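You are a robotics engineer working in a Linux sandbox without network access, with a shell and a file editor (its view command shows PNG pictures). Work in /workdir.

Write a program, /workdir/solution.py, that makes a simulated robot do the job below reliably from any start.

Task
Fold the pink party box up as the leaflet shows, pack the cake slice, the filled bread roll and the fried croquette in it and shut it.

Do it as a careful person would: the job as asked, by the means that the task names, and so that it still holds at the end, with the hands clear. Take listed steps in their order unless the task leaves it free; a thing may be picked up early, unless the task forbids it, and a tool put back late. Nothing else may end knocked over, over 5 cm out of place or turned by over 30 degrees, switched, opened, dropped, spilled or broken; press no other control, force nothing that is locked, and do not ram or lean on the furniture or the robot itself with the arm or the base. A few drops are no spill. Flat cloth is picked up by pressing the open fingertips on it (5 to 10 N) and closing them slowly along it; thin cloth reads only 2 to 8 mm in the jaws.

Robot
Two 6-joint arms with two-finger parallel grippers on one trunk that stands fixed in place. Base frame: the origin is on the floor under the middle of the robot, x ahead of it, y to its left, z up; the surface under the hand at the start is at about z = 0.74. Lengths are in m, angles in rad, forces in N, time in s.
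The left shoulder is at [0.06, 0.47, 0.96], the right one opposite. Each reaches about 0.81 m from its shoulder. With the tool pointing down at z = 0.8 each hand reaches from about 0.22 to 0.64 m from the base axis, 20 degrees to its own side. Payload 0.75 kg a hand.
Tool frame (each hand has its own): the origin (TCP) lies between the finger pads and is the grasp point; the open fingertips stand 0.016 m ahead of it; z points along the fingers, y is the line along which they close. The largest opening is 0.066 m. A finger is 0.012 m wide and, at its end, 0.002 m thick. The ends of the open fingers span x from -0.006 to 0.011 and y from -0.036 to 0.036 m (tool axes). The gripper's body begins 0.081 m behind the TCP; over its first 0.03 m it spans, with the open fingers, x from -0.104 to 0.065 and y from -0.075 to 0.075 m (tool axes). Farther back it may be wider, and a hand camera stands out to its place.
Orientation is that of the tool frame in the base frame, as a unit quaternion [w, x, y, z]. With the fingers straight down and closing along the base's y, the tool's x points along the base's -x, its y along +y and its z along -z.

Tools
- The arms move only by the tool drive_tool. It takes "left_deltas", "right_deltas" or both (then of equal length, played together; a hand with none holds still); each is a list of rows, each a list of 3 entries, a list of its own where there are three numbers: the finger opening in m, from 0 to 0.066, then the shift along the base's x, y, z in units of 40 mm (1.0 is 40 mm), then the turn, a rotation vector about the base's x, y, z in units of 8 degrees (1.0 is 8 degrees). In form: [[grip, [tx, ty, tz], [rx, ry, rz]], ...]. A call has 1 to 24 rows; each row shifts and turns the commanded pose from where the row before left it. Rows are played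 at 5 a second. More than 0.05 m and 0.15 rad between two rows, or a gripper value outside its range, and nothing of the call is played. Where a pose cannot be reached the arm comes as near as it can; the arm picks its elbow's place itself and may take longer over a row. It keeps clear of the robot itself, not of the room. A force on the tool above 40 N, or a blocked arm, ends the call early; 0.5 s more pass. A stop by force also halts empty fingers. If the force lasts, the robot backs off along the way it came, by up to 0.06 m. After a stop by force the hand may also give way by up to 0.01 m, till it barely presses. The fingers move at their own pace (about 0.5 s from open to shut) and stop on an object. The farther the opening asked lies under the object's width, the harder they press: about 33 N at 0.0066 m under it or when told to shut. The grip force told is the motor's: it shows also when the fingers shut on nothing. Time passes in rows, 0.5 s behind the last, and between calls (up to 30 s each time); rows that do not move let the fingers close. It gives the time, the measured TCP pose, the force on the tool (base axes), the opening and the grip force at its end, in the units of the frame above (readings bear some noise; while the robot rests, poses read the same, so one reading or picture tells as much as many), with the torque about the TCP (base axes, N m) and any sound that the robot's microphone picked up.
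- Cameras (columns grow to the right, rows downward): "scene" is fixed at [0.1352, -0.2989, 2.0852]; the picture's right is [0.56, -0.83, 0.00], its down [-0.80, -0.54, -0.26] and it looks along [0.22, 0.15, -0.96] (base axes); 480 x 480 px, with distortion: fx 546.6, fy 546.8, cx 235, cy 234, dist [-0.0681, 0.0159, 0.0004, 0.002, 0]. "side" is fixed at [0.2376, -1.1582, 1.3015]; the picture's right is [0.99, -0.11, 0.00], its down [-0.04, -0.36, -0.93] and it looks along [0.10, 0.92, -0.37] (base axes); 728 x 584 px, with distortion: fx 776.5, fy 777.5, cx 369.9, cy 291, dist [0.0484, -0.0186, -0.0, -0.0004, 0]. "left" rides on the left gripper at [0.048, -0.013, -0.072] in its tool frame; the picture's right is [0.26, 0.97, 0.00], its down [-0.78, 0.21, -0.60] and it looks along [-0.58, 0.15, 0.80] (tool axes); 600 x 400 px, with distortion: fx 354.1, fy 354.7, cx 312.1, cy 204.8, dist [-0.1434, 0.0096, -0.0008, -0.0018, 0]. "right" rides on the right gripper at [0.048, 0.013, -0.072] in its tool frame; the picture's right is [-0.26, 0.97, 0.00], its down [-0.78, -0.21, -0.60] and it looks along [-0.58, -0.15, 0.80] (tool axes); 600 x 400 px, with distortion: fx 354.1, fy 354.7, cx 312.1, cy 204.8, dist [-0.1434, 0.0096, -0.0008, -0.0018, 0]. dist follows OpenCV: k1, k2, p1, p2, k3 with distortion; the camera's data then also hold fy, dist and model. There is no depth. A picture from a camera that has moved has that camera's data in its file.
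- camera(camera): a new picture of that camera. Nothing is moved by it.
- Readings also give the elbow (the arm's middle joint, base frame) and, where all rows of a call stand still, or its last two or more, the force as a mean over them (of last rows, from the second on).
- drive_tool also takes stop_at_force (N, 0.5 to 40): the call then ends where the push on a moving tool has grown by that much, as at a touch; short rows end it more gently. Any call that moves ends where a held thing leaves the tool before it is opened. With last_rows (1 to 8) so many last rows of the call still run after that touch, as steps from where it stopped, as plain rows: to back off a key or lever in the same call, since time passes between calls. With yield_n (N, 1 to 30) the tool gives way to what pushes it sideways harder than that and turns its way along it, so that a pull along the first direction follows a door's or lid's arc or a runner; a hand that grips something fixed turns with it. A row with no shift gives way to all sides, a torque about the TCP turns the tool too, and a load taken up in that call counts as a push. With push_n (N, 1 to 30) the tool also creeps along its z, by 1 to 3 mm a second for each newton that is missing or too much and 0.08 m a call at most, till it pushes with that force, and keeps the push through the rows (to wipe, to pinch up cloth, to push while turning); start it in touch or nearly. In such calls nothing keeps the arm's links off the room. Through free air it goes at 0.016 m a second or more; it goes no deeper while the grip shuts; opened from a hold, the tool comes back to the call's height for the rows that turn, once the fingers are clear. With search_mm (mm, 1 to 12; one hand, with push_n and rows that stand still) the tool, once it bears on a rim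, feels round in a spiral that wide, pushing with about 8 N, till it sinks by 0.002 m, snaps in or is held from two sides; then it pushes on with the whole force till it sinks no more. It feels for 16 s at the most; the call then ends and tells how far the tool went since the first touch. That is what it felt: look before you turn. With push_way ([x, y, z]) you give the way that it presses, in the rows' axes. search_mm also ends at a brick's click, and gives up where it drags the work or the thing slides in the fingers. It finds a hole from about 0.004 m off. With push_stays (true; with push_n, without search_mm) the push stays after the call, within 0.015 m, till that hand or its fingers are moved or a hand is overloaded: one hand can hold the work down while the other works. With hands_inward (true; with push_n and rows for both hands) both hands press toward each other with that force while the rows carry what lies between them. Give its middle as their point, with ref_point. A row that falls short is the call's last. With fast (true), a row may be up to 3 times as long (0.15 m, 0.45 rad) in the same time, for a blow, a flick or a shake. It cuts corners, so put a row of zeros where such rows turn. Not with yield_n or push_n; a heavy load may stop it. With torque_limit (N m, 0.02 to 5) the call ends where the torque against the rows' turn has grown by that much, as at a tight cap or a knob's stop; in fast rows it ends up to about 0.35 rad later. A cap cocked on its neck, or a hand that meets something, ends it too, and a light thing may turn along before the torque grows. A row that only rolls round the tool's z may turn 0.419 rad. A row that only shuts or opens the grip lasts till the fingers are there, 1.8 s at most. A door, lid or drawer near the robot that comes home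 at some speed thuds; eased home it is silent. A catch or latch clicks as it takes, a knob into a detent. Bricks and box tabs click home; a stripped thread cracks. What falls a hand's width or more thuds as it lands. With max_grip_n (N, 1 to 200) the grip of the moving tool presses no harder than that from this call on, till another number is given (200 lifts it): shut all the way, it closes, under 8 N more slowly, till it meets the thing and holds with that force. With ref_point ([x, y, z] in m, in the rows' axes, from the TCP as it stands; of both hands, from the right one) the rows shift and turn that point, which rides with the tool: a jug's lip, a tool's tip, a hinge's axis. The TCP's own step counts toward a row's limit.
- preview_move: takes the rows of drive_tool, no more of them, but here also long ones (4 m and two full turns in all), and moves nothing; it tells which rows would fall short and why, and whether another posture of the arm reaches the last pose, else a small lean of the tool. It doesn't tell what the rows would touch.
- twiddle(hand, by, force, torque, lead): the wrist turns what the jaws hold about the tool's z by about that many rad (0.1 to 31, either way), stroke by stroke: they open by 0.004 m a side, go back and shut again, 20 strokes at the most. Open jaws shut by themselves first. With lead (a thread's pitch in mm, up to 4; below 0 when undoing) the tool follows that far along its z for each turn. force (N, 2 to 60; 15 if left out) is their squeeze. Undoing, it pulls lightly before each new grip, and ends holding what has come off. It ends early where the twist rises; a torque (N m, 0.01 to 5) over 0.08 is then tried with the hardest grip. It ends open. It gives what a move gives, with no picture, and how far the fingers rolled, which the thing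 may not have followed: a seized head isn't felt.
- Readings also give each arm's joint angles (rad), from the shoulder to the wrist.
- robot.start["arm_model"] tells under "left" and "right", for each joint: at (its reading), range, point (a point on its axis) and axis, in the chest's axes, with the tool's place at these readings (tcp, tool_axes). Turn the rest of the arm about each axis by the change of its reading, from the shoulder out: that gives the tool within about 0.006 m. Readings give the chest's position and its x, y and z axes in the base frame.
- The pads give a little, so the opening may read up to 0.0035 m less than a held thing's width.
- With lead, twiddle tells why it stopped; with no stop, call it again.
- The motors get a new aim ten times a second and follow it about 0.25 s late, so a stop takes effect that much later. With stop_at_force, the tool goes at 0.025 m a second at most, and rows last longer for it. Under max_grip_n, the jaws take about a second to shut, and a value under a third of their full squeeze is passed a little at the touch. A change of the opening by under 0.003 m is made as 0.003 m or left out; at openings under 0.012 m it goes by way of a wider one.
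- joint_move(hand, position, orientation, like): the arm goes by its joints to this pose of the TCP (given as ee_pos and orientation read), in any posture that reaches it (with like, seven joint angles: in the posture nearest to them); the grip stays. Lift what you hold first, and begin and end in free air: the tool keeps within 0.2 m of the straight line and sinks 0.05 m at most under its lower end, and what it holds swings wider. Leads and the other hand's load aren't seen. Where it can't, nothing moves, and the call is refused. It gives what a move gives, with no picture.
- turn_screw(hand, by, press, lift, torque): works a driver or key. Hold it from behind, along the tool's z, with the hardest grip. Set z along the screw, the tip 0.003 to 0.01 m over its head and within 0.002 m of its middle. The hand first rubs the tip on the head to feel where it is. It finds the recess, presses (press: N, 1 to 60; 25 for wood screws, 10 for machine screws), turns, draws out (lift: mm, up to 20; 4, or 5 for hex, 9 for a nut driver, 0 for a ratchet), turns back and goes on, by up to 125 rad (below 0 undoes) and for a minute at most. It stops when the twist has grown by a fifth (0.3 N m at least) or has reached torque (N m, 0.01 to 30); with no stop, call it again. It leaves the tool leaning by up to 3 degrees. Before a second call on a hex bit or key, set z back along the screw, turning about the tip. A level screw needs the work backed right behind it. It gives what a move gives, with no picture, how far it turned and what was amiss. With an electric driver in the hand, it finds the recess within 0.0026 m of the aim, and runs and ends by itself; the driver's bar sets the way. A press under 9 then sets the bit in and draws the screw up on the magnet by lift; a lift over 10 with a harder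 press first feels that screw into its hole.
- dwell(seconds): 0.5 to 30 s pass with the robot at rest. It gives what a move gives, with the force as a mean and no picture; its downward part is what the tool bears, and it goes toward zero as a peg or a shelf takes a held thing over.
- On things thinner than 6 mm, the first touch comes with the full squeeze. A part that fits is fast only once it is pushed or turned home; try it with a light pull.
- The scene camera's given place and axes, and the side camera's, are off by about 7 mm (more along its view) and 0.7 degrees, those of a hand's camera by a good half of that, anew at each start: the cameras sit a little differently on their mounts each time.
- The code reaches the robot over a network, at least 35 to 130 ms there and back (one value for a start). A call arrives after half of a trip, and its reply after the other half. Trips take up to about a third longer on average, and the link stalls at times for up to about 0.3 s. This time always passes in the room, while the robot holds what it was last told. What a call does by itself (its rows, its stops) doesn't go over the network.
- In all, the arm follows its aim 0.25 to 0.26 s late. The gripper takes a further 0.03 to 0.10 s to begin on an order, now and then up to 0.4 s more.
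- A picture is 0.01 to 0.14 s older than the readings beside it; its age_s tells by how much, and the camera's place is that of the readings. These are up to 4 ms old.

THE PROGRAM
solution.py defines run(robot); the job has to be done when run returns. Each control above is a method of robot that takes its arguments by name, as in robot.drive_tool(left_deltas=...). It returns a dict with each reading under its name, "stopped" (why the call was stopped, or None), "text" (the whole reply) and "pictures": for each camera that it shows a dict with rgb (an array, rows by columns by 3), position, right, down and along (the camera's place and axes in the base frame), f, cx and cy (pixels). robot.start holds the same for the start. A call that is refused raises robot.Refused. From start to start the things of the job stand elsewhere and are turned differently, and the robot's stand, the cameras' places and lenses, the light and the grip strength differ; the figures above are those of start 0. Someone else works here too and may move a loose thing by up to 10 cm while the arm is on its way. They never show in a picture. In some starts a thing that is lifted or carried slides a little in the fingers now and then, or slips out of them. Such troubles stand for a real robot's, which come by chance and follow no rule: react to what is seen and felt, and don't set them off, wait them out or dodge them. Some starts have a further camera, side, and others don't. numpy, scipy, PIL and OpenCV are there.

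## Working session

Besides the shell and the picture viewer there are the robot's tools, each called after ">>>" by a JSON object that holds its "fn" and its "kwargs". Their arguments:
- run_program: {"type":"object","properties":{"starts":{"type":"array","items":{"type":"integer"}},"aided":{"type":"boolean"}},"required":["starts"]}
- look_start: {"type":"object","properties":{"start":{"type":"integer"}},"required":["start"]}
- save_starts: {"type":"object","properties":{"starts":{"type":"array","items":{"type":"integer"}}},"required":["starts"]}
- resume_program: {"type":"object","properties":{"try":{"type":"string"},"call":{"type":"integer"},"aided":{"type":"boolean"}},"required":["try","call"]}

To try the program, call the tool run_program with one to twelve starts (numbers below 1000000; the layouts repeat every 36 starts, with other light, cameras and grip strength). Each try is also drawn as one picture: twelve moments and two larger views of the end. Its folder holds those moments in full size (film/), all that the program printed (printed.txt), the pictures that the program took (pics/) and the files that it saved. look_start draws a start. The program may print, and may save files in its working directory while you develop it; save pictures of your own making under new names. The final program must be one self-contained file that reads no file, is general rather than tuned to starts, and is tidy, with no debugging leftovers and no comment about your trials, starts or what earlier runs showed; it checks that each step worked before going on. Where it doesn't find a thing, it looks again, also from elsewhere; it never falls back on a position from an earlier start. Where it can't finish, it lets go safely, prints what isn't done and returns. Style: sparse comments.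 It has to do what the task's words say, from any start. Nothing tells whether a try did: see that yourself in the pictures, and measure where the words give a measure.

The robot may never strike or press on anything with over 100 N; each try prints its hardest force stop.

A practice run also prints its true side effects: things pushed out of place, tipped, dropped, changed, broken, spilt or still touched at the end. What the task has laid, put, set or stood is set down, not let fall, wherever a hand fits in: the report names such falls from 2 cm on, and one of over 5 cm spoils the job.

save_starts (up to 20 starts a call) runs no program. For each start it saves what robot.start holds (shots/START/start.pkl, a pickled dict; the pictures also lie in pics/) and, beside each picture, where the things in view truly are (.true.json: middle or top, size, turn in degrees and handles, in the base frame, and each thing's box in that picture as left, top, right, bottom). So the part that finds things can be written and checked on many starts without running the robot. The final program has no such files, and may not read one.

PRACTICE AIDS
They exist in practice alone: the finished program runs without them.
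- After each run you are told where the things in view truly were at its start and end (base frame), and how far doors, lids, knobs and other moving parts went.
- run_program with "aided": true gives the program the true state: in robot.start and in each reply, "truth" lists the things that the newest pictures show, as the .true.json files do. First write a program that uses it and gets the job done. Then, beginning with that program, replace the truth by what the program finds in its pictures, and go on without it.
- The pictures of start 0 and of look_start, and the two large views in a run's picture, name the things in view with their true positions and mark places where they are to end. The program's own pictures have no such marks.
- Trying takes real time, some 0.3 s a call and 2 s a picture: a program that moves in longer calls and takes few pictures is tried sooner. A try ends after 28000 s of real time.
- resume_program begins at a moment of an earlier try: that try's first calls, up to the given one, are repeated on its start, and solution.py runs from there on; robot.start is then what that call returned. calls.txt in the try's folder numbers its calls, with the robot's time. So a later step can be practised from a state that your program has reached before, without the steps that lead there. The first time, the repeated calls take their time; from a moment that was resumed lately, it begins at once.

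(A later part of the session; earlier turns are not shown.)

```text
truly, parts that move: pink party box left side turns from 90 (shut) to 0 (open) degrees: -0 at the start, -0 to 161 on the way, 90.8 at the end; pink party box left back ear turns from 90 (shut) to 0 (open) degrees: 0 at the start, -78.1 to 168.4 on the way, 90.1 at the end; pink party box left front ear turns from 90 (shut) to 0 (open) degrees: -0 at the start, -78.1 to 157.5 on the way, 89.6 at the end; pink party box back wall turns from 90 (shut) to 0 (open) degrees: -0 at the start, -0.4 to 90.5 on the way, 88 at the end; pink party box front wall turns from 90 (shut) to 0 (open) degrees: -0 at the start, -0 to 90.6 on the way, 89.5 at the end; pink party box left lid wing turns from 90 (shut) to 0 (open) degrees: 0 at the start, 0 to 172 on the way, 91 at the end; pink party box wall top turns from 90 (shut) to 0 (open) degrees: -0 at the start, -0 to 96.9 on the way, 89.5 at the end; pink party box lid turns from 90 (shut) to 0 (open) degrees: -0 at the start, -0.4 to 95 on the way, 95 at the end

start 159: the program ran to its end; ended at 1321 s after 556 calls; force stops 0; side effects: none; picture: runs/117_start159/film.png
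truly, at the start (base frame, m): pink party box middle [0.326, 0.035, 0.741], turned 21.0 degrees; cake slice middle [0.519, -0.127, 0.754], turned -100.0 degrees; pink party box inside top [0.325, 0.037, 0.743], turned 21.0 degrees; filled bread roll middle [0.466, -0.207, 0.754], turned 17.0 degrees; fried croquette middle [0.306, -0.233, 0.75], turned -80.0 degrees; pink party box back wall middle [0.292, 0.125, 0.741], turned to -0.0 degrees (shut 90.0, open 0.0); pink party box left side middle [0.223, -0.005, 0.741], turned to -0.0 degrees (shut 90.0, open 0.0); pink party box left back ear middle [0.19, 0.082, 0.741], turned to 0.0 degrees (shut 90.0, open 0.0); pink party box front wall middle [0.36, -0.054, 0.741], turned to -0.0 degrees (shut 90.0, open 0.0); pink party box inner wall middle [0.383, -0.114, 0.741], turned to -0.0 degrees (shut 90.0, open 0.0); pink party box left front ear middle [0.256, -0.091, 0.741], turned to -0.0 degrees (shut 90.0, open 0.0); pink party box right side middle [0.429, 0.075, 0.741], turned to -0.0 degrees (shut 90.0, open 0.0); pink party box right back ear middle [0.396, 0.161, 0.741], turned to 0.0 degrees (shut 90.0, open 0.0); pink party box lid middle [0.259, 0.209, 0.741], turned to -0.0 degrees (shut 90.0, open 0.0); pink party box wall top middle [0.372, -0.085, 0.741], turned to -0.0 degrees (shut 90.0, open 0.0); pink party box left lid wing middle [0.166, 0.177, 0.741], turned to 0.0 degrees (shut 90.0, open 0.0)
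truly, at the end (base frame, m): pink party box middle [0.386, 0.009, 0.741], turned 1.0 degrees; cake slice middle [0.415, 0.003, 0.757], turned -178.0 degrees; pink party box inside top [0.386, 0.011, 0.743], turned 1.0 degrees; filled bread roll middle [0.345, 0.002, 0.757], turned -11.0 degrees; fried croquette middle [0.387, 0.047, 0.753], turned 2.0 degrees; pink party box wall top middle [0.388, -0.055, 0.799], turned to 90.7 degrees (shut 90.0, open 0.0); pink party box left front ear middle [0.336, -0.056, 0.77], turned to 89.6 degrees (shut 90.0, open 0.0); pink party box front wall middle [0.388, -0.058, 0.771], turned to 89.5 degrees (shut 90.0, open 0.0); pink party box inner wall middle [0.388, -0.051, 0.771], turned to 88.6 degrees (shut 90.0, open 0.0); pink party box lid flap middle [0.388, -0.046, 0.768], turned to 84.8 degrees (shut 90.0, open 0.0); pink party box left side middle [0.305, 0.007, 0.771], turned to 91.0 degrees (shut 90.0, open 0.0); pink party box left lid wing middle [0.31, 0.012, 0.775], turned to 91.9 degrees (shut 90.0, open 0.0); pink party box lid middle [0.386, 0.016, 0.796], turned to 95.0 degrees (shut 90.0, open 0.0); pink party box right front ear middle [0.439, -0.053, 0.77], turned to 89.6 degrees (shut 90.0, open 0.0); pink party box left back ear middle [0.333, 0.071, 0.77], turned to 89.7 degrees (shut 90.0, open 0.0); pink party box back wall middle [0.385, 0.076, 0.771], turned to 88.0 degrees (shut 90.0, open 0.0)
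truly, parts that move: pink party box back wall turns from 90 (shut) to 0 (open) degrees: -0 at the start, -0.1 to 90.5 on the way, 88 at the end; pink party box left side turns from 90 (shut) to 0 (open) degrees: -0 at the start, -0 to 161 on the way, 91 at the end; pink party box left back ear turns from 90 (shut) to 0 (open) degrees: 0 at the start, -77.9 to 164.2 on the way, 89.7 at the end; pink party box front wall turns from 90 (shut) to 0 (open) degrees: -0 at the start, -0 to 90.6 on the way, 89.5 at the end; pink party box inner wall turns from 90 (shut) to 0 (open) degrees: -0 at the start, -0 to 109.7 on the way, 88.6 at the end; pink party box left front ear turns from 90 (shut) to 0 (open) degrees: -0 at the start, -78 to 157.4 on the way, 89.6 at the end; pink party box right side turns from 90 (shut) to 0 (open) degrees: -0 at the start, -0 to 160.4 on the way, 90.8 at the end; pink party box right back ear turns from 90 (shut) to 0 (open) degrees: 0 at the start, -76.1 to 171.2 on the way, 89.5 at the end
trying again: the bread roll is not where it should be

start 160: the program ran to its end; ended at 1181 s after 524 calls; force stops 0; side effects: none; picture: runs/117_start160/film.png
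truly, at the start (base frame, m): pink party box middle [0.331, 0.101, 0.741], turned -21.0 degrees; cake slice middle [0.385, -0.242, 0.754], turned 9.0 degrees; pink party box inside top [0.332, 0.103, 0.743], turned -21.0 degrees; filled bread roll middle [0.496, -0.093, 0.754], turned 84.0 degrees; fried croquette middle [0.525, -0.169, 0.75], turned -23.0 degrees; pink party box back wall middle [0.365, 0.191, 0.741], turned to -0.0 degrees (shut 90.0, open 0.0); pink party box left side middle [0.227, 0.141, 0.741], turned to -0.0 degrees (shut 90.0, open 0.0); pink party box right side middle [0.434, 0.062, 0.741], turned to -0.0 degrees (shut 90.0, open 0.0); pink party box front wall middle [0.297, 0.012, 0.741], turned to -0.0 degrees (shut 90.0, open 0.0); pink party box left back ear middle [0.26, 0.227, 0.741], turned to 0.0 degrees (shut 90.0, open 0.0); pink party box right back ear middle [0.467, 0.149, 0.741], turned to 0.0 degrees (shut 90.0, open 0.0); pink party box wall top middle [0.285, -0.018, 0.741], turned to -0.0 degrees (shut 90.0, open 0.0); pink party box inner wall middle [0.274, -0.048, 0.741], turned to -0.0 degrees (shut 90.0, open 0.0); pink party box left front ear middle [0.195, 0.054, 0.741], turned to -0.0 degrees (shut 90.0, open 0.0); pink party box right front ear middle [0.401, -0.024, 0.741], turned to -0.0 degrees (shut 90.0, open 0.0); pink party box lid middle [0.397, 0.276, 0.741], turned to -0.0 degrees (shut 90.0, open 0.0)
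truly, at the end (base frame, m): pink party box middle [0.388, 0.004, 0.741], turned -1.0 degrees; cake slice middle [0.418, -0.006, 0.757], turned -1.0 degrees; pink party box inside top [0.388, 0.006, 0.743], turned -1.0 degrees; filled bread roll middle [0.349, 0.004, 0.757], turned 82.0 degrees; fried croquette middle [0.395, 0.042, 0.753], turned 3.0 degrees; pink party box wall top middle [0.387, -0.059, 0.8], turned to 89.7 degrees (shut 90.0, open 0.0); pink party box front wall middle [0.387, -0.063, 0.771], turned to 89.5 degrees (shut 90.0, open 0.0); pink party box inner wall middle [0.387, -0.056, 0.771], turned to 89.6 degrees (shut 90.0, open 0.0); pink party box lid flap middle [0.387, -0.051, 0.768], turned to 84.8 degrees (shut 90.0, open 0.0); pink party box left side middle [0.307, 0.006, 0.771], turned to 90.3 degrees (shut 90.0, open 0.0); pink party box left lid wing middle [0.313, 0.011, 0.775], turned to 93.8 degrees (shut 90.0, open 0.0); pink party box right front ear middle [0.439, -0.06, 0.77], turned to 89.6 degrees (shut 90.0, open 0.0); pink party box lid middle [0.388, 0.011, 0.796], turned to 95.0 degrees (shut 90.0, open 0.0); pink party box left back ear middle [0.338, 0.069, 0.77], turned to 89.5 degrees (shut 90.0, open 0.0); pink party box back wall middle [0.39, 0.072, 0.771], turned to 88.0 degrees (shut 90.0, open 0.0); pink party box right lid wing middle [0.461, 0.008, 0.775], turned to 100.5 degrees (shut 90.0, open 0.0)
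truly, parts that move: pink party box back wall turns from 90 (shut) to 0 (open) degrees: -0 at the start, -1 to 90.5 on the way, 88 at the end; pink party box left side turns from 90 (shut) to 0 (open) degrees: -0 at the start, -0 to 161 on the way, 90.3 at the end; pink party box right side turns from 90 (shut) to 0 (open) degrees: -0 at the start, -0 to 160.8 on the way, 90.1 at the end; pink party box front wall turns from 90 (shut) to 0 (open) degrees: -0 at the start, -0 to 90.6 on the way, 89.5 at the end; pink party box left back ear turns from 90 (shut) to 0 (open) degrees: 0 at the start, -77.9 to 166.8 on the way, 89.5 at the end; pink party box right back ear turns from 90 (shut) to 0 (open) degrees: 0 at the start, -77.4 to 171 on the way, 89.5 at the end; pink party box wall top turns from 90 (shut) to 0 (open) degrees: -0 at the start, -0 to 96.9 on the way, 89.7 at the end; pink party box inner wall turns from 90 (shut) to 0 (open) degrees: -0 at the start, -0 to 112.7 on the way, 89.6 at the end

start 161: the program ran to its end; ended at 1114 s after 499 calls; force stops 0; side effects: none; picture: runs/117_start161/film.png
truly, at the start (base frame, m): pink party box middle [0.44, 0.062, 0.741], turned -28.0 degrees; cake slice middle [0.513, -0.279, 0.754], turned -64.0 degrees; pink party box inside top [0.441, 0.064, 0.743], turned -28.0 degrees; filled bread roll middle [0.299, -0.198, 0.754], turned -165.0 degrees; fried croquette middle [0.492, -0.164, 0.75], turned 139.0 degrees; pink party box left front ear middle [0.299, 0.031, 0.741], turned to -0.0 degrees (shut 90.0, open 0.0); pink party box left side middle [0.342, 0.113, 0.741], turned to -0.0 degrees (shut 90.0, open 0.0); pink party box front wall middle [0.395, -0.023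, 0.741], turned to -0.0 degrees (shut 90.0, open 0.0); pink party box wall top middle [0.38, -0.052, 0.741], turned to -0.0 degrees (shut 90.0, open 0.0); pink party box inner wall middle [0.366, -0.08, 0.741], turned to -0.0 degrees (shut 90.0, open 0.0); pink party box left back ear middle [0.385, 0.195, 0.741], turned to 0.0 degrees (shut 90.0, open 0.0); pink party box back wall middle [0.484, 0.147, 0.741], turned to -0.0 degrees (shut 90.0, open 0.0); pink party box right front ear middle [0.495, -0.071, 0.741], turned to -0.0 degrees (shut 90.0, open 0.0); pink party box right side middle [0.538, 0.011, 0.741], turned to -0.0 degrees (shut 90.0, open 0.0); pink party box right back ear middle [0.581, 0.093, 0.741], turned to 0.0 degrees (shut 90.0, open 0.0); pink party box left lid wing middle [0.44, 0.275, 0.741], turned to 0.0 degrees (shut 90.0, open 0.0)
truly, at the end (base frame, m): pink party box middle [0.381, 0.009, 0.741], turned 0.0 degrees; cake slice middle [0.412, -0.001, 0.757], turned 0.0 degrees; pink party box inside top [0.381, 0.01, 0.743], turned 0.0 degrees; filled bread roll middle [0.341, 0.006, 0.757], turned -160.0 degrees; fried croquette middle [0.39, 0.048, 0.753], turned -179.0 degrees; pink party box wall top middle [0.381, -0.055, 0.799], turned to 93.9 degrees (shut 90.0, open 0.0); pink party box left front ear middle [0.329, -0.054, 0.771], turned to 89.6 degrees (shut 90.0, open 0.0); pink party box front wall middle [0.381, -0.058, 0.771], turned to 89.5 degrees (shut 90.0, open 0.0); pink party box inner wall middle [0.381, -0.051, 0.77], turned to 85.4 degrees (shut 90.0, open 0.0); pink party box lid flap middle [0.381, -0.046, 0.768], turned to 84.7 degrees (shut 90.0, open 0.0); pink party box left side middle [0.3,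 0.009, 0.771], turned to 90.0 degrees (shut 90.0, open 0.0); pink party box left lid wing middle [0.305, 0.014, 0.775], turned to 91.6 degrees (shut 90.0, open 0.0); pink party box right front ear middle [0.433, -0.055, 0.77], turned to 89.6 degrees (shut 90.0, open 0.0); pink party box lid middle [0.381, 0.016, 0.796], turned to 95.0 degrees (shut 90.0, open 0.0); pink party box left back ear middle [0.329, 0.072, 0.77], turned to 89.5 degrees (shut 90.0, open 0.0); pink party box back wall middle [0.381, 0.076, 0.771], turned to 88.0 degrees (shut 90.0, open 0.0)
truly, parts that move: pink party box left front ear turns from 90 (shut) to 0 (open) degrees: -0 at the start, -77.8 to 154.8 on the way, 89.6 at the end; pink party box left side turns from 90 (shut) to 0 (open) degrees: -0 at the start, -0 to 160.9 on the way, 90 at the end; pink party box front wall turns from 90 (shut) to 0 (open) degrees: -0 at the start, -0 to 90.5 on the way, 89.5 at the end; pink party box wall top turns from 90 (shut) to 0 (open) degrees: -0 at the start, -0 to 96.2 on the way, 93.9 at the end; pink party box inner wall turns from 90 (shut) to 0 (open) degrees: -0 at the start, -0 to 111.9 on the way, 85.4 at the end; pink party box left back ear turns from 90 (shut) to 0 (open) degrees: 0 at the start, -77.8 to 166 on the way, 89.5 at the end; pink party box back wall turns from 90 (shut) to 0 (open) degrees: -0 at the start, -0.9 to 90.5 on the way, 88 at the end; pink party box right front ear turns from 90 (shut) to 0 (open) degrees: -0 at the start, -76.3 to 158.6 on the way, 89.6 at the end
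trying again: the bread roll is not where it should be

start 162: the program ran to its end; ended at 1110 s after 500 calls; force stops 0; side effects: none; picture: runs/117_start162/film.png
truly, at the start (base frame, m): pink party box middle [0.422, 0.068, 0.741], turned -13.0 degrees; cake slice middle [0.298, -0.186, 0.754], turned -160.0 degrees; pink party box inside top [0.423, 0.07, 0.743], turned -13.0 degrees; filled bread roll middle [0.481, -0.311, 0.754], turned 73.0 degrees; fried croquette middle [0.6, -0.202, 0.75], turned 50.0 degrees; pink party box left side middle [0.314, 0.092, 0.741], turned to -0.0 degrees (shut 90.0, open 0.0); pink party box left front ear middle [0.294, 0.001, 0.741], turned to -0.0 degrees (shut 90.0, open 0.0); pink party box front wall middle [0.402, -0.026, 0.741], turned to -0.0 degrees (shut 90.0, open 0.0); pink party box wall top middle [0.395, -0.057, 0.741], turned to -0.0 degrees (shut 90.0, open 0.0); pink party box left back ear middle [0.335, 0.182, 0.741], turned to 0.0 degrees (shut 90.0, open 0.0); pink party box back wall middle [0.443, 0.161, 0.741], turned to -0.0 degrees (shut 90.0, open 0.0); pink party box inner wall middle [0.388, -0.088, 0.741], turned to -0.0 degrees (shut 90.0, open 0.0); pink party box right side middle [0.53, 0.044, 0.741], turned to -0.0 degrees (shut 90.0, open 0.0); pink party box right front ear middle [0.51, -0.046, 0.741], turned to -0.0 degrees (shut 90.0, open 0.0); pink party box right back ear middle [0.55, 0.134, 0.741], turned to 0.0 degrees (shut 90.0, open 0.0); pink party box left lid wing middle [0.367, 0.274, 0.741], turned to 0.0 degrees (shut 90.0, open 0.0)
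truly, at the end (base frame, m): pink party box middle [0.386, 0.005, 0.741], turned -1.0 degrees; cake slice middle [0.418, -0.007, 0.757], turned 180.0 degrees; pink party box inside top [0.386, 0.007, 0.743], turned -1.0 degrees; filled bread roll middle [0.344, 0.004, 0.757], turned 72.0 degrees; fried croquette middle [0.388, 0.04, 0.753], turned 1.0 degrees; pink party box wall top middle [0.385, -0.059, 0.799], turned to 90.7 degrees (shut 90.0, open 0.0); pink party box left front ear middle [0.333, -0.058, 0.77], turned to 89.6 degrees (shut 90.0, open 0.0); pink party box front wall middle [0.385, -0.062, 0.771], turned to 89.5 degrees (shut 90.0, open 0.0); pink party box inner wall middle [0.385, -0.055, 0.771], turned to 88.6 degrees (shut 90.0, open 0.0); pink party box lid flap middle [0.385, -0.05, 0.768], turned to 84.8 degrees (shut 90.0, open 0.0); pink party box left side middle [0.305, 0.006, 0.771], turned to 90.9 degrees (shut 90.0, open 0.0); pink party box left lid wing middle [0.309, 0.011, 0.775], turned to 91.3 degrees (shut 90.0, open 0.0); pink party box right front ear middle [0.437, -0.059, 0.77], turned to 89.6 degrees (shut 90.0, open 0.0); pink party box lid middle [0.386, 0.012, 0.796], turned to 95.0 degrees (shut 90.0, open 0.0); pink party box left back ear middle [0.335, 0.069, 0.77], turned to 89.6 degrees (shut 90.0, open 0.0); pink party box back wall middle [0.387, 0.073, 0.771], turned to 88.0 degrees (shut 90.0, open 0.0)
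truly, parts that move: pink party box left side turns from 90 (shut) to 0 (open) degrees: -0 at the start, -0 to 160.6 on the way, 90.9 at the end; pink party box left front ear turns from 90 (shut) to 0 (open) degrees: -0 at the start, -76.8 to 158.9 on the way, 89.6 at the end; pink party box front wall turns from 90 (shut) to 0 (open) degrees: -0 at the start, -0 to 90.5 on the way, 89.5 at the end; pink party box wall top turns from 90 (shut) to 0 (open) degrees: -0 at the start, -0 to 97.3 on the way, 90.7 at the end; pink party box left back ear turns from 90 (shut) to 0 (open) degrees: 0 at the start, -76.7 to 165.5 on the way, 89.6 at the end; pink party box back wall turns from 90 (shut) to 0 (open) degrees: -0 at the start, -0.4 to 90.5 on the way, 88 at the end; pink party box inner wall turns from 90 (shut) to 0 (open) degrees: -0 at the start, -0 to 110 on the way, 88.6 at the end; pink party box right side turns from 90 (shut) to 0 (open) degrees: -0 at the start, -0 to 160.9 on the way, 90.6 at the end
trying again: the croquette is not where it should be

start 163: the program ran to its end; ended at 1158 s after 504 calls; force stops 0; side effects: none; picture: runs/117_start163/film.png
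truly, at the start (base frame, m): pink party box middle [0.448, 0.253, 0.741], turned -1.0 degrees; cake slice middle [0.439, -0.148, 0.754], turned 102.0 degrees; pink party box inside top [0.448, 0.255, 0.743], turned -1.0 degrees; filled bread roll middle [0.281, 0.033, 0.754], turned 47.0 degrees; fried croquette middle [0.367, -0.063, 0.75], turned -156.0 degrees; pink party box back wall middle [0.449, 0.349, 0.741], turned to -0.0 degrees (shut 90.0, open 0.0); pink party box left back ear middle [0.338, 0.346, 0.741], turned to 0.0 degrees (shut 90.0, open 0.0); pink party box left side middle [0.337, 0.254, 0.741], turned to -0.0 degrees (shut 90.0, open 0.0); pink party box lid middle [0.449, 0.439, 0.741], turned to -0.0 degrees (shut 90.0, open 0.0); pink party box left lid wing middle [0.351, 0.443, 0.741], turned to 0.0 degrees (shut 90.0, open 0.0); pink party box right back ear middle [0.559, 0.345, 0.741], turned to 0.0 degrees (shut 90.0, open 0.0); pink party box right side middle [0.558, 0.252, 0.741], turned to -0.0 degrees (shut 90.0, open 0.0); pink party box front wall middle [0.447, 0.157, 0.741], turned to -0.0 degrees (shut 90.0, open 0.0); pink party box left front ear middle [0.336, 0.161, 0.741], turned to -0.0 degrees (shut 90.0, open 0.0); pink party box right lid wing middle [0.548, 0.441, 0.741], turned to 0.0 degrees (shut 90.0, open 0.0); pink party box lid flap middle [0.45, 0.525, 0.741], turned to -0.0 degrees (shut 90.0, open 0.0)
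truly, at the end (base frame, m): pink party box middle [0.382, 0.004, 0.741], turned -2.0 degrees; cake slice middle [0.416, -0.009, 0.757], turned 178.0 degrees; pink party box inside top [0.382, 0.006, 0.743], turned -2.0 degrees; filled bread roll middle [0.34, 0.002, 0.757], turned 43.0 degrees; fried croquette middle [0.385, 0.041, 0.753], turned 179.0 degrees; pink party box wall top middle [0.38, -0.059, 0.8], turned to 86.9 degrees (shut 90.0, open 0.0); pink party box left front ear middle [0.328, -0.057, 0.77], turned to 89.6 degrees (shut 90.0, open 0.0); pink party box front wall middle [0.379, -0.062, 0.771], turned to 89.5 degrees (shut 90.0, open 0.0); pink party box inner wall middle [0.38, -0.055, 0.771], turned to 92.4 degrees (shut 90.0, open 0.0); pink party box lid flap middle [0.38, -0.051, 0.768], turned to 84.8 degrees (shut 90.0, open 0.0); pink party box left side middle [0.301, 0.007, 0.771], turned to 90.3 degrees (shut 90.0, open 0.0); pink party box left lid wing middle [0.305, 0.012, 0.775], turned to 90.8 degrees (shut 90.0, open 0.0); pink party box right front ear middle [0.431, -0.061, 0.77], turned to 89.6 degrees (shut 90.0, open 0.0); pink party box lid middle [0.382, 0.011, 0.796], turned to 95.0 degrees (shut 90.0, open 0.0); pink party box left back ear middle [0.332, 0.069, 0.77], turned to 90.0 degrees (shut 90.0, open 0.0); pink party box back wall middle [0.384, 0.072, 0.771], turned to 88.0 degrees (shut 90.0, open 0.0)
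truly, parts that move: pink party box back wall turns from 90 (shut) to 0 (open) degrees: -0 at the start, -0.7 to 90.5 on the way, 88 at the end; pink party box left back ear turns from 90 (shut) to 0 (open) degrees: 0 at the start, -76.7 to 166.1 on the way, 90 at the end; pink party box left side turns from 90 (shut) to 0 (open) degrees: -0 at the start, -0 to 160.6 on the way, 90.3 at the end; pink party box lid turns from 90 (shut) to 0 (open) degrees: -0 at the start, -0.4 to 95 on the way, 95 at the end; pink party box left lid wing turns from 90 (shut) to 0 (open) degrees: 0 at the start, 0 to 172 on the way, 90.8 at the end; pink party box right back ear turns from 90 (shut) to 0 (open) degrees: 0 at the start, -75 to 168.8 on the way, 89.5 at the end; pink party box right side turns from 90 (shut) to 0 (open) degrees: -0 at the start, -0 to 160.1 on the way, 90.5 at the end; pink party box front wall turns from 90 (shut) to 0 (open) degrees: -0 at the start, -0 to 90.5 on the way, 89.5 at the end
trying again: the cake slice is not where it should be

start 164: the program ran to its end; ended at 1139 s after 503 calls; force stops 0; side effects: none; picture: runs/117_start164/film.png
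truly, at the start (base frame, m): pink party box middle [0.416, 0.218, 0.741], turned -21.0 degrees; cake slice middle [0.309, -0.078, 0.754], turned 63.0 degrees; pink party box inside top [0.416, 0.219, 0.743], turned -21.0 degrees; filled bread roll middle [0.413, -0.154, 0.754], turned 59.0 degrees; fried croquette middle [0.427, -0.046, 0.75], turned 53.0 degrees; pink party box inner wall middle [0.358, 0.068, 0.741], turned to -0.0 degrees (shut 90.0, open 0.0); pink party box back wall middle [0.45, 0.307, 0.741], turned to -0.0 degrees (shut 90.0, open 0.0); pink party box lid middle [0.483, 0.391, 0.741], turned to -0.0 degrees (shut 90.0, open 0.0); pink party box wall top middle [0.369, 0.098, 0.741], turned to -0.0 degrees (shut 90.0, open 0.0); pink party box left back ear middle [0.346, 0.344, 0.741], turned to 0.0 degrees (shut 90.0, open 0.0); pink party box left lid wing middle [0.392, 0.43, 0.741], turned to 0.0 degrees (shut 90.0, open 0.0); pink party box right back ear middle [0.552, 0.264, 0.741], turned to 0.0 degrees (shut 90.0, open 0.0); pink party box right lid wing middle [0.576, 0.359, 0.741], turned to 0.0 degrees (shut 90.0, open 0.0); pink party box front wall middle [0.381, 0.128, 0.741], turned to -0.0 degrees (shut 90.0, open 0.0); pink party box left side middle [0.313, 0.258, 0.741], turned to -0.0 degrees (shut 90.0, open 0.0); pink party box lid flap middle [0.514, 0.471, 0.741], turned to -0.0 degrees (shut 90.0, open 0.0)
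truly, at the end (base frame, m): pink party box middle [0.389, 0.009, 0.741], turned -1.0 degrees; cake slice middle [0.418, 0.004, 0.757], turned -1.0 degrees; pink party box inside top [0.39, 0.01, 0.743], turned -1.0 degrees; filled bread roll middle [0.35, 0.01, 0.757], turned 57.0 degrees; fried croquette middle [0.394, 0.05, 0.753], turned -1.0 degrees; pink party box wall top middle [0.388, -0.055, 0.799], turned to 90.5 degrees (shut 90.0, open 0.0); pink party box left front ear middle [0.336, -0.053, 0.77], turned to 89.6 degrees (shut 90.0, open 0.0); pink party box front wall middle [0.388, -0.058, 0.771], turned to 89.5 degrees (shut 90.0, open 0.0); pink party box inner wall middle [0.388, -0.051, 0.771], turned to 88.7 degrees (shut 90.0, open 0.0); pink party box lid flap middle [0.388, -0.046, 0.768], turned to 84.7 degrees (shut 90.0, open 0.0); pink party box left side middle [0.308, 0.011, 0.771], turned to 90.1 degrees (shut 90.0, open 0.0); pink party box left lid wing middle [0.313, 0.016, 0.775], turned to 92.1 degrees (shut 90.0, open 0.0); pink party box right front ear middle [0.44, -0.056, 0.77], turned to 89.6 degrees (shut 90.0, open 0.0); pink party box lid middle [0.39, 0.016, 0.796], turned to 95.0 degrees (shut 90.0, open 0.0); pink party box left back ear middle [0.339, 0.073, 0.77], turned to 89.7 degrees (shut 90.0, open 0.0); pink party box back wall middle [0.391, 0.076, 0.771], turned to 88.0 degrees (shut 90.0, open 0.0)
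truly, parts that move: pink party box inner wall turns from 90 (shut) to 0 (open) degrees: -0 at the start, -0 to 112 on the way, 88.7 at the end; pink party box back wall turns from 90 (shut) to 0 (open) degrees: -0 at the start, -0.5 to 90.6 on the way, 88 at the end; pink party box lid turns from 90 (shut) to 0 (open) degrees: -0 at the start, -0.3 to 95 on the way, 95 at the end; pink party box wall top turns from 90 (shut) to 0 (open) degrees: -0 at the start, -0 to 96.2 on the way, 90.5 at the end; pink party box left back ear turns from 90 (shut) to 0 (open) degrees: 0 at the start, -76.2 to 168.7 on the way, 89.7 at the end; pink party box left lid wing turns from 90 (shut) to 0 (open) degrees: 0 at the start, 0 to 172 on the way, 92.1 at the end; pink party box right back ear turns from 90 (shut) to 0 (open) degrees: 0 at the start, -77.5 to 170.3 on the way, 89.5 at the end; pink party box right lid wing turns from 90 (shut) to 0 (open) degrees: 0 at the start, 0 to 172 on the way, 100.2 at the end
trying again: the croquette is not where it should be

start 165: the program ran to its end; ended at 1080 s after 492 calls; force stops 0; side effects: none; picture: runs/117_start165/film.png
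truly, at the start (base frame, m): pink party box middle [0.472, 0.189, 0.741], turned -17.0 degrees; cake slice middle [0.353, -0.209, 0.754], turned -139.0 degrees; pink party box inside top [0.472, 0.19, 0.743], turned -17.0 degrees; filled bread roll middle [0.432, -0.088, 0.754], turned -10.0 degrees; fried croquette middle [0.516, -0.133, 0.75], turned -50.0 degrees; pink party box left front ear middle [0.339, 0.133, 0.741], turned to -0.0 degrees (shut 90.0, open 0.0); pink party box left side middle [0.366, 0.222, 0.741], turned to -0.0 degrees (shut 90.0, open 0.0); pink party box front wall middle [0.443, 0.097, 0.741], turned to -0.0 degrees (shut 90.0, open 0.0); pink party box wall top middle [0.434, 0.066, 0.741], turned to -0.0 degrees (shut 90.0, open 0.0); pink party box inner wall middle [0.424, 0.036, 0.741], turned to -0.0 degrees (shut 90.0, open 0.0); pink party box left back ear middle [0.394, 0.31, 0.741], turned to 0.0 degrees (shut 90.0, open 0.0); pink party box back wall middle [0.5, 0.28, 0.741], turned to -0.0 degrees (shut 90.0, open 0.0); pink party box right front ear middle [0.55, 0.067, 0.741], turned to -0.0 degrees (shut 90.0, open 0.0); pink party box right side middle [0.578, 0.156, 0.741], turned to -0.0 degrees (shut 90.0, open 0.0); pink party box left lid wing middle [0.434, 0.399, 0.741], turned to 0.0 degrees (shut 90.0, open 0.0); pink party box right back ear middle [0.605, 0.244, 0.741], turned to 0.0 degrees (shut 90.0, open 0.0)
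truly, at the end (base frame, m): pink party box middle [0.391, 0.009, 0.741], turned 0.0 degrees; cake slice middle [0.422, 0.003, 0.757], turned 180.0 degrees; pink party box inside top [0.391, 0.011, 0.743], turned 0.0 degrees; filled bread roll middle [0.356, 0.006, 0.757], turned -15.0 degrees; fried croquette middle [0.394, 0.047, 0.753], turned 2.0 degrees; pink party box wall top middle [0.391, -0.054, 0.8], turned to 90.0 degrees (shut 90.0, open 0.0); pink party box left front ear middle [0.339, -0.054, 0.771], turned to 89.6 degrees (shut 90.0, open 0.0); pink party box front wall middle [0.391, -0.058, 0.771], turned to 89.5 degrees (shut 90.0, open 0.0); pink party box inner wall middle [0.391, -0.05, 0.771], turned to 89.3 degrees (shut 90.0, open 0.0); pink party box lid flap middle [0.391, -0.046, 0.768], turned to 84.8 degrees (shut 90.0, open 0.0); pink party box left side middle [0.309, 0.009, 0.771], turned to 90.0 degrees (shut 90.0, open 0.0); pink party box left lid wing middle [0.314, 0.015, 0.775], turned to 91.2 degrees (shut 90.0, open 0.0); pink party box lid middle [0.391, 0.016, 0.796], turned to 95.0 degrees (shut 90.0, open 0.0); pink party box right front ear middle [0.443, -0.054, 0.77], turned to 89.6 degrees (shut 90.0, open 0.0); pink party box left back ear middle [0.339, 0.073, 0.771], turned to 89.7 degrees (shut 90.0, open 0.0); pink party box back wall middle [0.391, 0.077, 0.771], turned to 88.0 degrees (shut 90.0, open 0.0)
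truly, parts that move: pink party box left front ear turns from 90 (shut) to 0 (open) degrees: -0 at the start, -76.4 to 155 on the way, 89.6 at the end; pink party box left side turns from 90 (shut) to 0 (open) degrees: -0 at the start, -0 to 160.5 on the way, 90 at the end; pink party box front wall turns from 90 (shut) to 0 (open) degrees: -0 at the start, -0 to 90.5 on the way, 89.5 at the end; pink party box wall top turns from 90 (shut) to 0 (open) degrees: -0 at the start, -0 to 97 on the way, 90 at the end; pink party box inner wall turns from 90 (shut) to 0 (open) degrees: -0 at the start, -0 to 112.4 on the way, 89.3 at the end; pink party box left back ear turns from 90 (shut) to 0 (open) degrees: 0 at the start, -76.4 to 171.6 on the way, 89.7 at the end; pink party box back wall turns from 90 (shut) to 0 (open) degrees: -0 at the start, -0.6 to 90.6 on the way, 88 at the end; pink party box right front ear turns from 90 (shut) to 0 (open) degrees: -0 at the start, -77 to 156.9 on the way, 89.6 at the end

start 166: the program ran to its end; ended at 1116 s after 492 calls; force stops 0; side effects: none; picture: runs/117_start166/film.png
truly, at the start (base frame, m): pink party box middle [0.405, 0.223, 0.741], turned -14.0 degrees; cake slice middle [0.309, 0.011, 0.754], turned -25.0 degrees; pink party box inside top [0.406, 0.224, 0.743], turned -14.0 degrees; filled bread roll middle [0.416, -0.06, 0.754], turned 164.0 degrees; fried croquette middle [0.538, 0.004, 0.75], turned 51.0 degrees; pink party box inner wall middle [0.367, 0.067, 0.741], turned to -0.0 degrees (shut 90.0, open 0.0); pink party box wall top middle [0.375, 0.098, 0.741], turned to -0.0 degrees (shut 90.0, open 0.0); pink party box front wall middle [0.382, 0.129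, 0.741], turned to -0.0 degrees (shut 90.0, open 0.0); pink party box left back ear middle [0.32, 0.339, 0.741], turned to 0.0 degrees (shut 90.0, open 0.0); pink party box right front ear middle [0.491, 0.106, 0.741], turned to -0.0 degrees (shut 90.0, open 0.0); pink party box back wall middle [0.428, 0.316, 0.741], turned to -0.0 degrees (shut 90.0, open 0.0); pink party box left front ear middle [0.276, 0.159, 0.741], turned to -0.0 degrees (shut 90.0, open 0.0); pink party box left side middle [0.298, 0.249, 0.741], turned to -0.0 degrees (shut 90.0, open 0.0); pink party box left lid wing middle [0.354, 0.43, 0.741], turned to 0.0 degrees (shut 90.0, open 0.0); pink party box lid middle [0.449, 0.404, 0.741], turned to -0.0 degrees (shut 90.0, open 0.0); pink party box right back ear middle [0.534, 0.286, 0.741], turned to 0.0 degrees (shut 90.0, open 0.0)
truly, at the end (base frame, m): pink party box middle [0.384, 0.011, 0.741], turned -1.0 degrees; cake slice middle [0.41, 0.001, 0.757], turned -1.0 degrees; pink party box inside top [0.384, 0.013, 0.743], turned -1.0 degrees; filled bread roll middle [0.34, 0.012, 0.757], turned 164.0 degrees; fried croquette middle [0.392, 0.049, 0.753], turned -178.0 degrees; pink party box wall top middle [0.383, -0.053, 0.799], turned to 90.7 degrees (shut 90.0, open 0.0); pink party box left front ear middle [0.331, -0.052, 0.77], turned to 89.6 degrees (shut 90.0, open 0.0); pink party box front wall middle [0.383, -0.056, 0.771], turned to 89.5 degrees (shut 90.0, open 0.0); pink party box inner wall middle [0.383, -0.049, 0.771], turned to 88.6 degrees (shut 90.0, open 0.0); pink party box lid flap middle [0.383, -0.044, 0.768], turned to 84.7 degrees (shut 90.0, open 0.0); pink party box left side middle [0.302, 0.012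, 0.771], turned to 90.2 degrees (shut 90.0, open 0.0); pink party box left lid wing middle [0.307, 0.017, 0.775], turned to 89.9 degrees (shut 90.0, open 0.0); pink party box right front ear middle [0.434, -0.053, 0.77], turned to 89.6 degrees (shut 90.0, open 0.0); pink party box lid middle [0.384, 0.018, 0.796], turned to 95.0 degrees (shut 90.0, open 0.0); pink party box left back ear middle [0.333, 0.075, 0.77], turned to 89.5 degrees (shut 90.0, open 0.0); pink party box back wall middle [0.385, 0.079, 0.771], turned to 88.0 degrees (shut 90.0, open 0.0)
truly, parts that move: pink party box inner wall turns from 90 (shut) to 0 (open) degrees: -0 at the start, -0 to 112.6 on the way, 88.6 at the end; pink party box wall top turns from 90 (shut) to 0 (open) degrees: -0 at the start, -0 to 96.5 on the way, 90.7 at the end; pink party box front wall turns from 90 (shut) to 0 (open) degrees: -0 at the start, -0 to 90.5 on the way, 89.5 at the end; pink party box left back ear turns from 90 (shut) to 0 (open) degrees: 0 at the start, -76.5 to 164.2 on the way, 89.5 at the end; pink party box right front ear turns from 90 (shut) to 0 (open) degrees: -0 at the start, -77.6 to 159.9 on the way, 89.6 at the end; pink party box back wall turns from 90 (shut) to 0 (open) degrees: -0 at the start, -0.8 to 90.5 on the way, 88 at the end; pink party box left front ear turns from 90 (shut) to 0 (open) degrees: -0 at the start, -76.5 to 152.9 on the way, 89.6 at the end; pink party box left side turns from 90 (shut) to 0 (open) degrees: -0 at the start, -0 to 160.5 on the way, 90.2 at the end

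start 167: the program ran to its end; ended at 1148 s after 506 calls; force stops 0; side effects: none; picture: runs/117_start167/film.png
truly, at the start (base frame, m): pink party box middle [0.364, 0.012, 0.741], turned -17.0 degrees; cake slice middle [0.566, -0.082, 0.754], turned -5.0 degrees; pink party box inside top [0.364, 0.014, 0.743], turned -17.0 degrees; filled bread roll middle [0.422, -0.28, 0.754], turned 118.0 degrees; fried croquette middle [0.276, -0.225, 0.75], turned 85.0 degrees; pink party box back wall middle [0.391, 0.104, 0.741], turned to -0.0 degrees (shut 90.0, open 0.0); pink party box left side middle [0.257, 0.044, 0.741], turned to -0.0 degrees (shut 90.0, open 0.0); pink party box left back ear middle [0.284, 0.133, 0.741], turned to 0.0 degrees (shut 90.0, open 0.0); pink party box front wall middle [0.336, -0.079, 0.741], turned to -0.0 degrees (shut 90.0, open 0.0); pink party box lid middle [0.417, 0.191, 0.741], turned to -0.0 degrees (shut 90.0, open 0.0); pink party box left front ear middle [0.231, -0.045, 0.741], turned to -0.0 degrees (shut 90.0, open 0.0); pink party box left lid wing middle [0.323, 0.222, 0.741], turned to 0.0 degrees (shut 90.0, open 0.0); pink party box right side middle [0.47, -0.019, 0.741], turned to -0.0 degrees (shut 90.0, open 0.0); pink party box right back ear middle [0.496, 0.07, 0.741], turned to 0.0 degrees (shut 90.0, open 0.0); pink party box wall top middle [0.327, -0.11, 0.741], turned to -0.0 degrees (shut 90.0, open 0.0); pink party box right lid wing middle [0.512, 0.166, 0.741], turned to 0.0 degrees (shut 90.0, open 0.0)
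truly, at the end (base frame, m): pink party box middle [0.38, 0.012, 0.741], turned -1.0 degrees; cake slice middle [0.403, 0.002, 0.757], turned -1.0 degrees; pink party box inside top [0.38, 0.013, 0.743], turned -1.0 degrees; filled bread roll middle [0.341, 0.01, 0.757], turned 116.0 degrees; fried croquette middle [0.381, 0.051, 0.753], turned -1.0 degrees; pink party box wall top middle [0.379, -0.052, 0.799], turned to 91.5 degrees (shut 90.0, open 0.0); pink party box left front ear middle [0.327, -0.051, 0.77], turned to 89.6 degrees (shut 90.0, open 0.0); pink party box front wall middle [0.379, -0.055, 0.771], turned to 89.5 degrees (shut 90.0, open 0.0); pink party box inner wall middle [0.379, -0.048, 0.771], turned to 87.8 degrees (shut 90.0, open 0.0); pink party box lid flap middle [0.379, -0.044, 0.768], turned to 84.8 degrees (shut 90.0, open 0.0); pink party box left side middle [0.298, 0.012, 0.771], turned to 90.3 degrees (shut 90.0, open 0.0); pink party box left lid wing middle [0.304, 0.017, 0.775], turned to 92.0 degrees (shut 90.0, open 0.0); pink party box right front ear middle [0.431, -0.052, 0.77], turned to 89.6 degrees (shut 90.0, open 0.0); pink party box lid middle [0.38, 0.019, 0.796], turned to 95.0 degrees (shut 90.0, open 0.0); pink party box left back ear middle [0.329, 0.075, 0.77], turned to 89.8 degrees (shut 90.0, open 0.0); pink party box back wall middle [0.38, 0.079, 0.771], turned to 88.0 degrees (shut 90.0, open 0.0)
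truly, parts that move: pink party box back wall turns from 90 (shut) to 0 (open) degrees: -0 at the start, -0.4 to 90.5 on the way, 88 at the end; pink party box left side turns from 90 (shut) to 0 (open) degrees: -0 at the start, -0 to 160.9 on the way, 90.3 at the end; pink party box left back ear turns from 90 (shut) to 0 (open) degrees: 0 at the start, -77.9 to 168 on the way, 89.8 at the end; pink party box front wall turns from 90 (shut) to 0 (open) degrees: -0 at the start, -0 to 90.5 on the way, 89.5 at the end; pink party box lid turns from 90 (shut) to 0 (open) degrees: -0 at the start, -0.4 to 95 on the way, 95 at the end; pink party box left front ear turns from 90 (shut) to 0 (open) degrees: -0 at the start, -77.9 to 153.9 on the way, 89.6 at the end; pink party box left lid wing turns from 90 (shut) to 0 (open) degrees: 0 at the start, 0 to 172 on the way, 92 at the end; pink party box right side turns from 90 (shut) to 0 (open) degrees: -0 at the start, -0 to 160.7 on the way, 90.9 at the end
trying again: the cake slice is not where it should be
```

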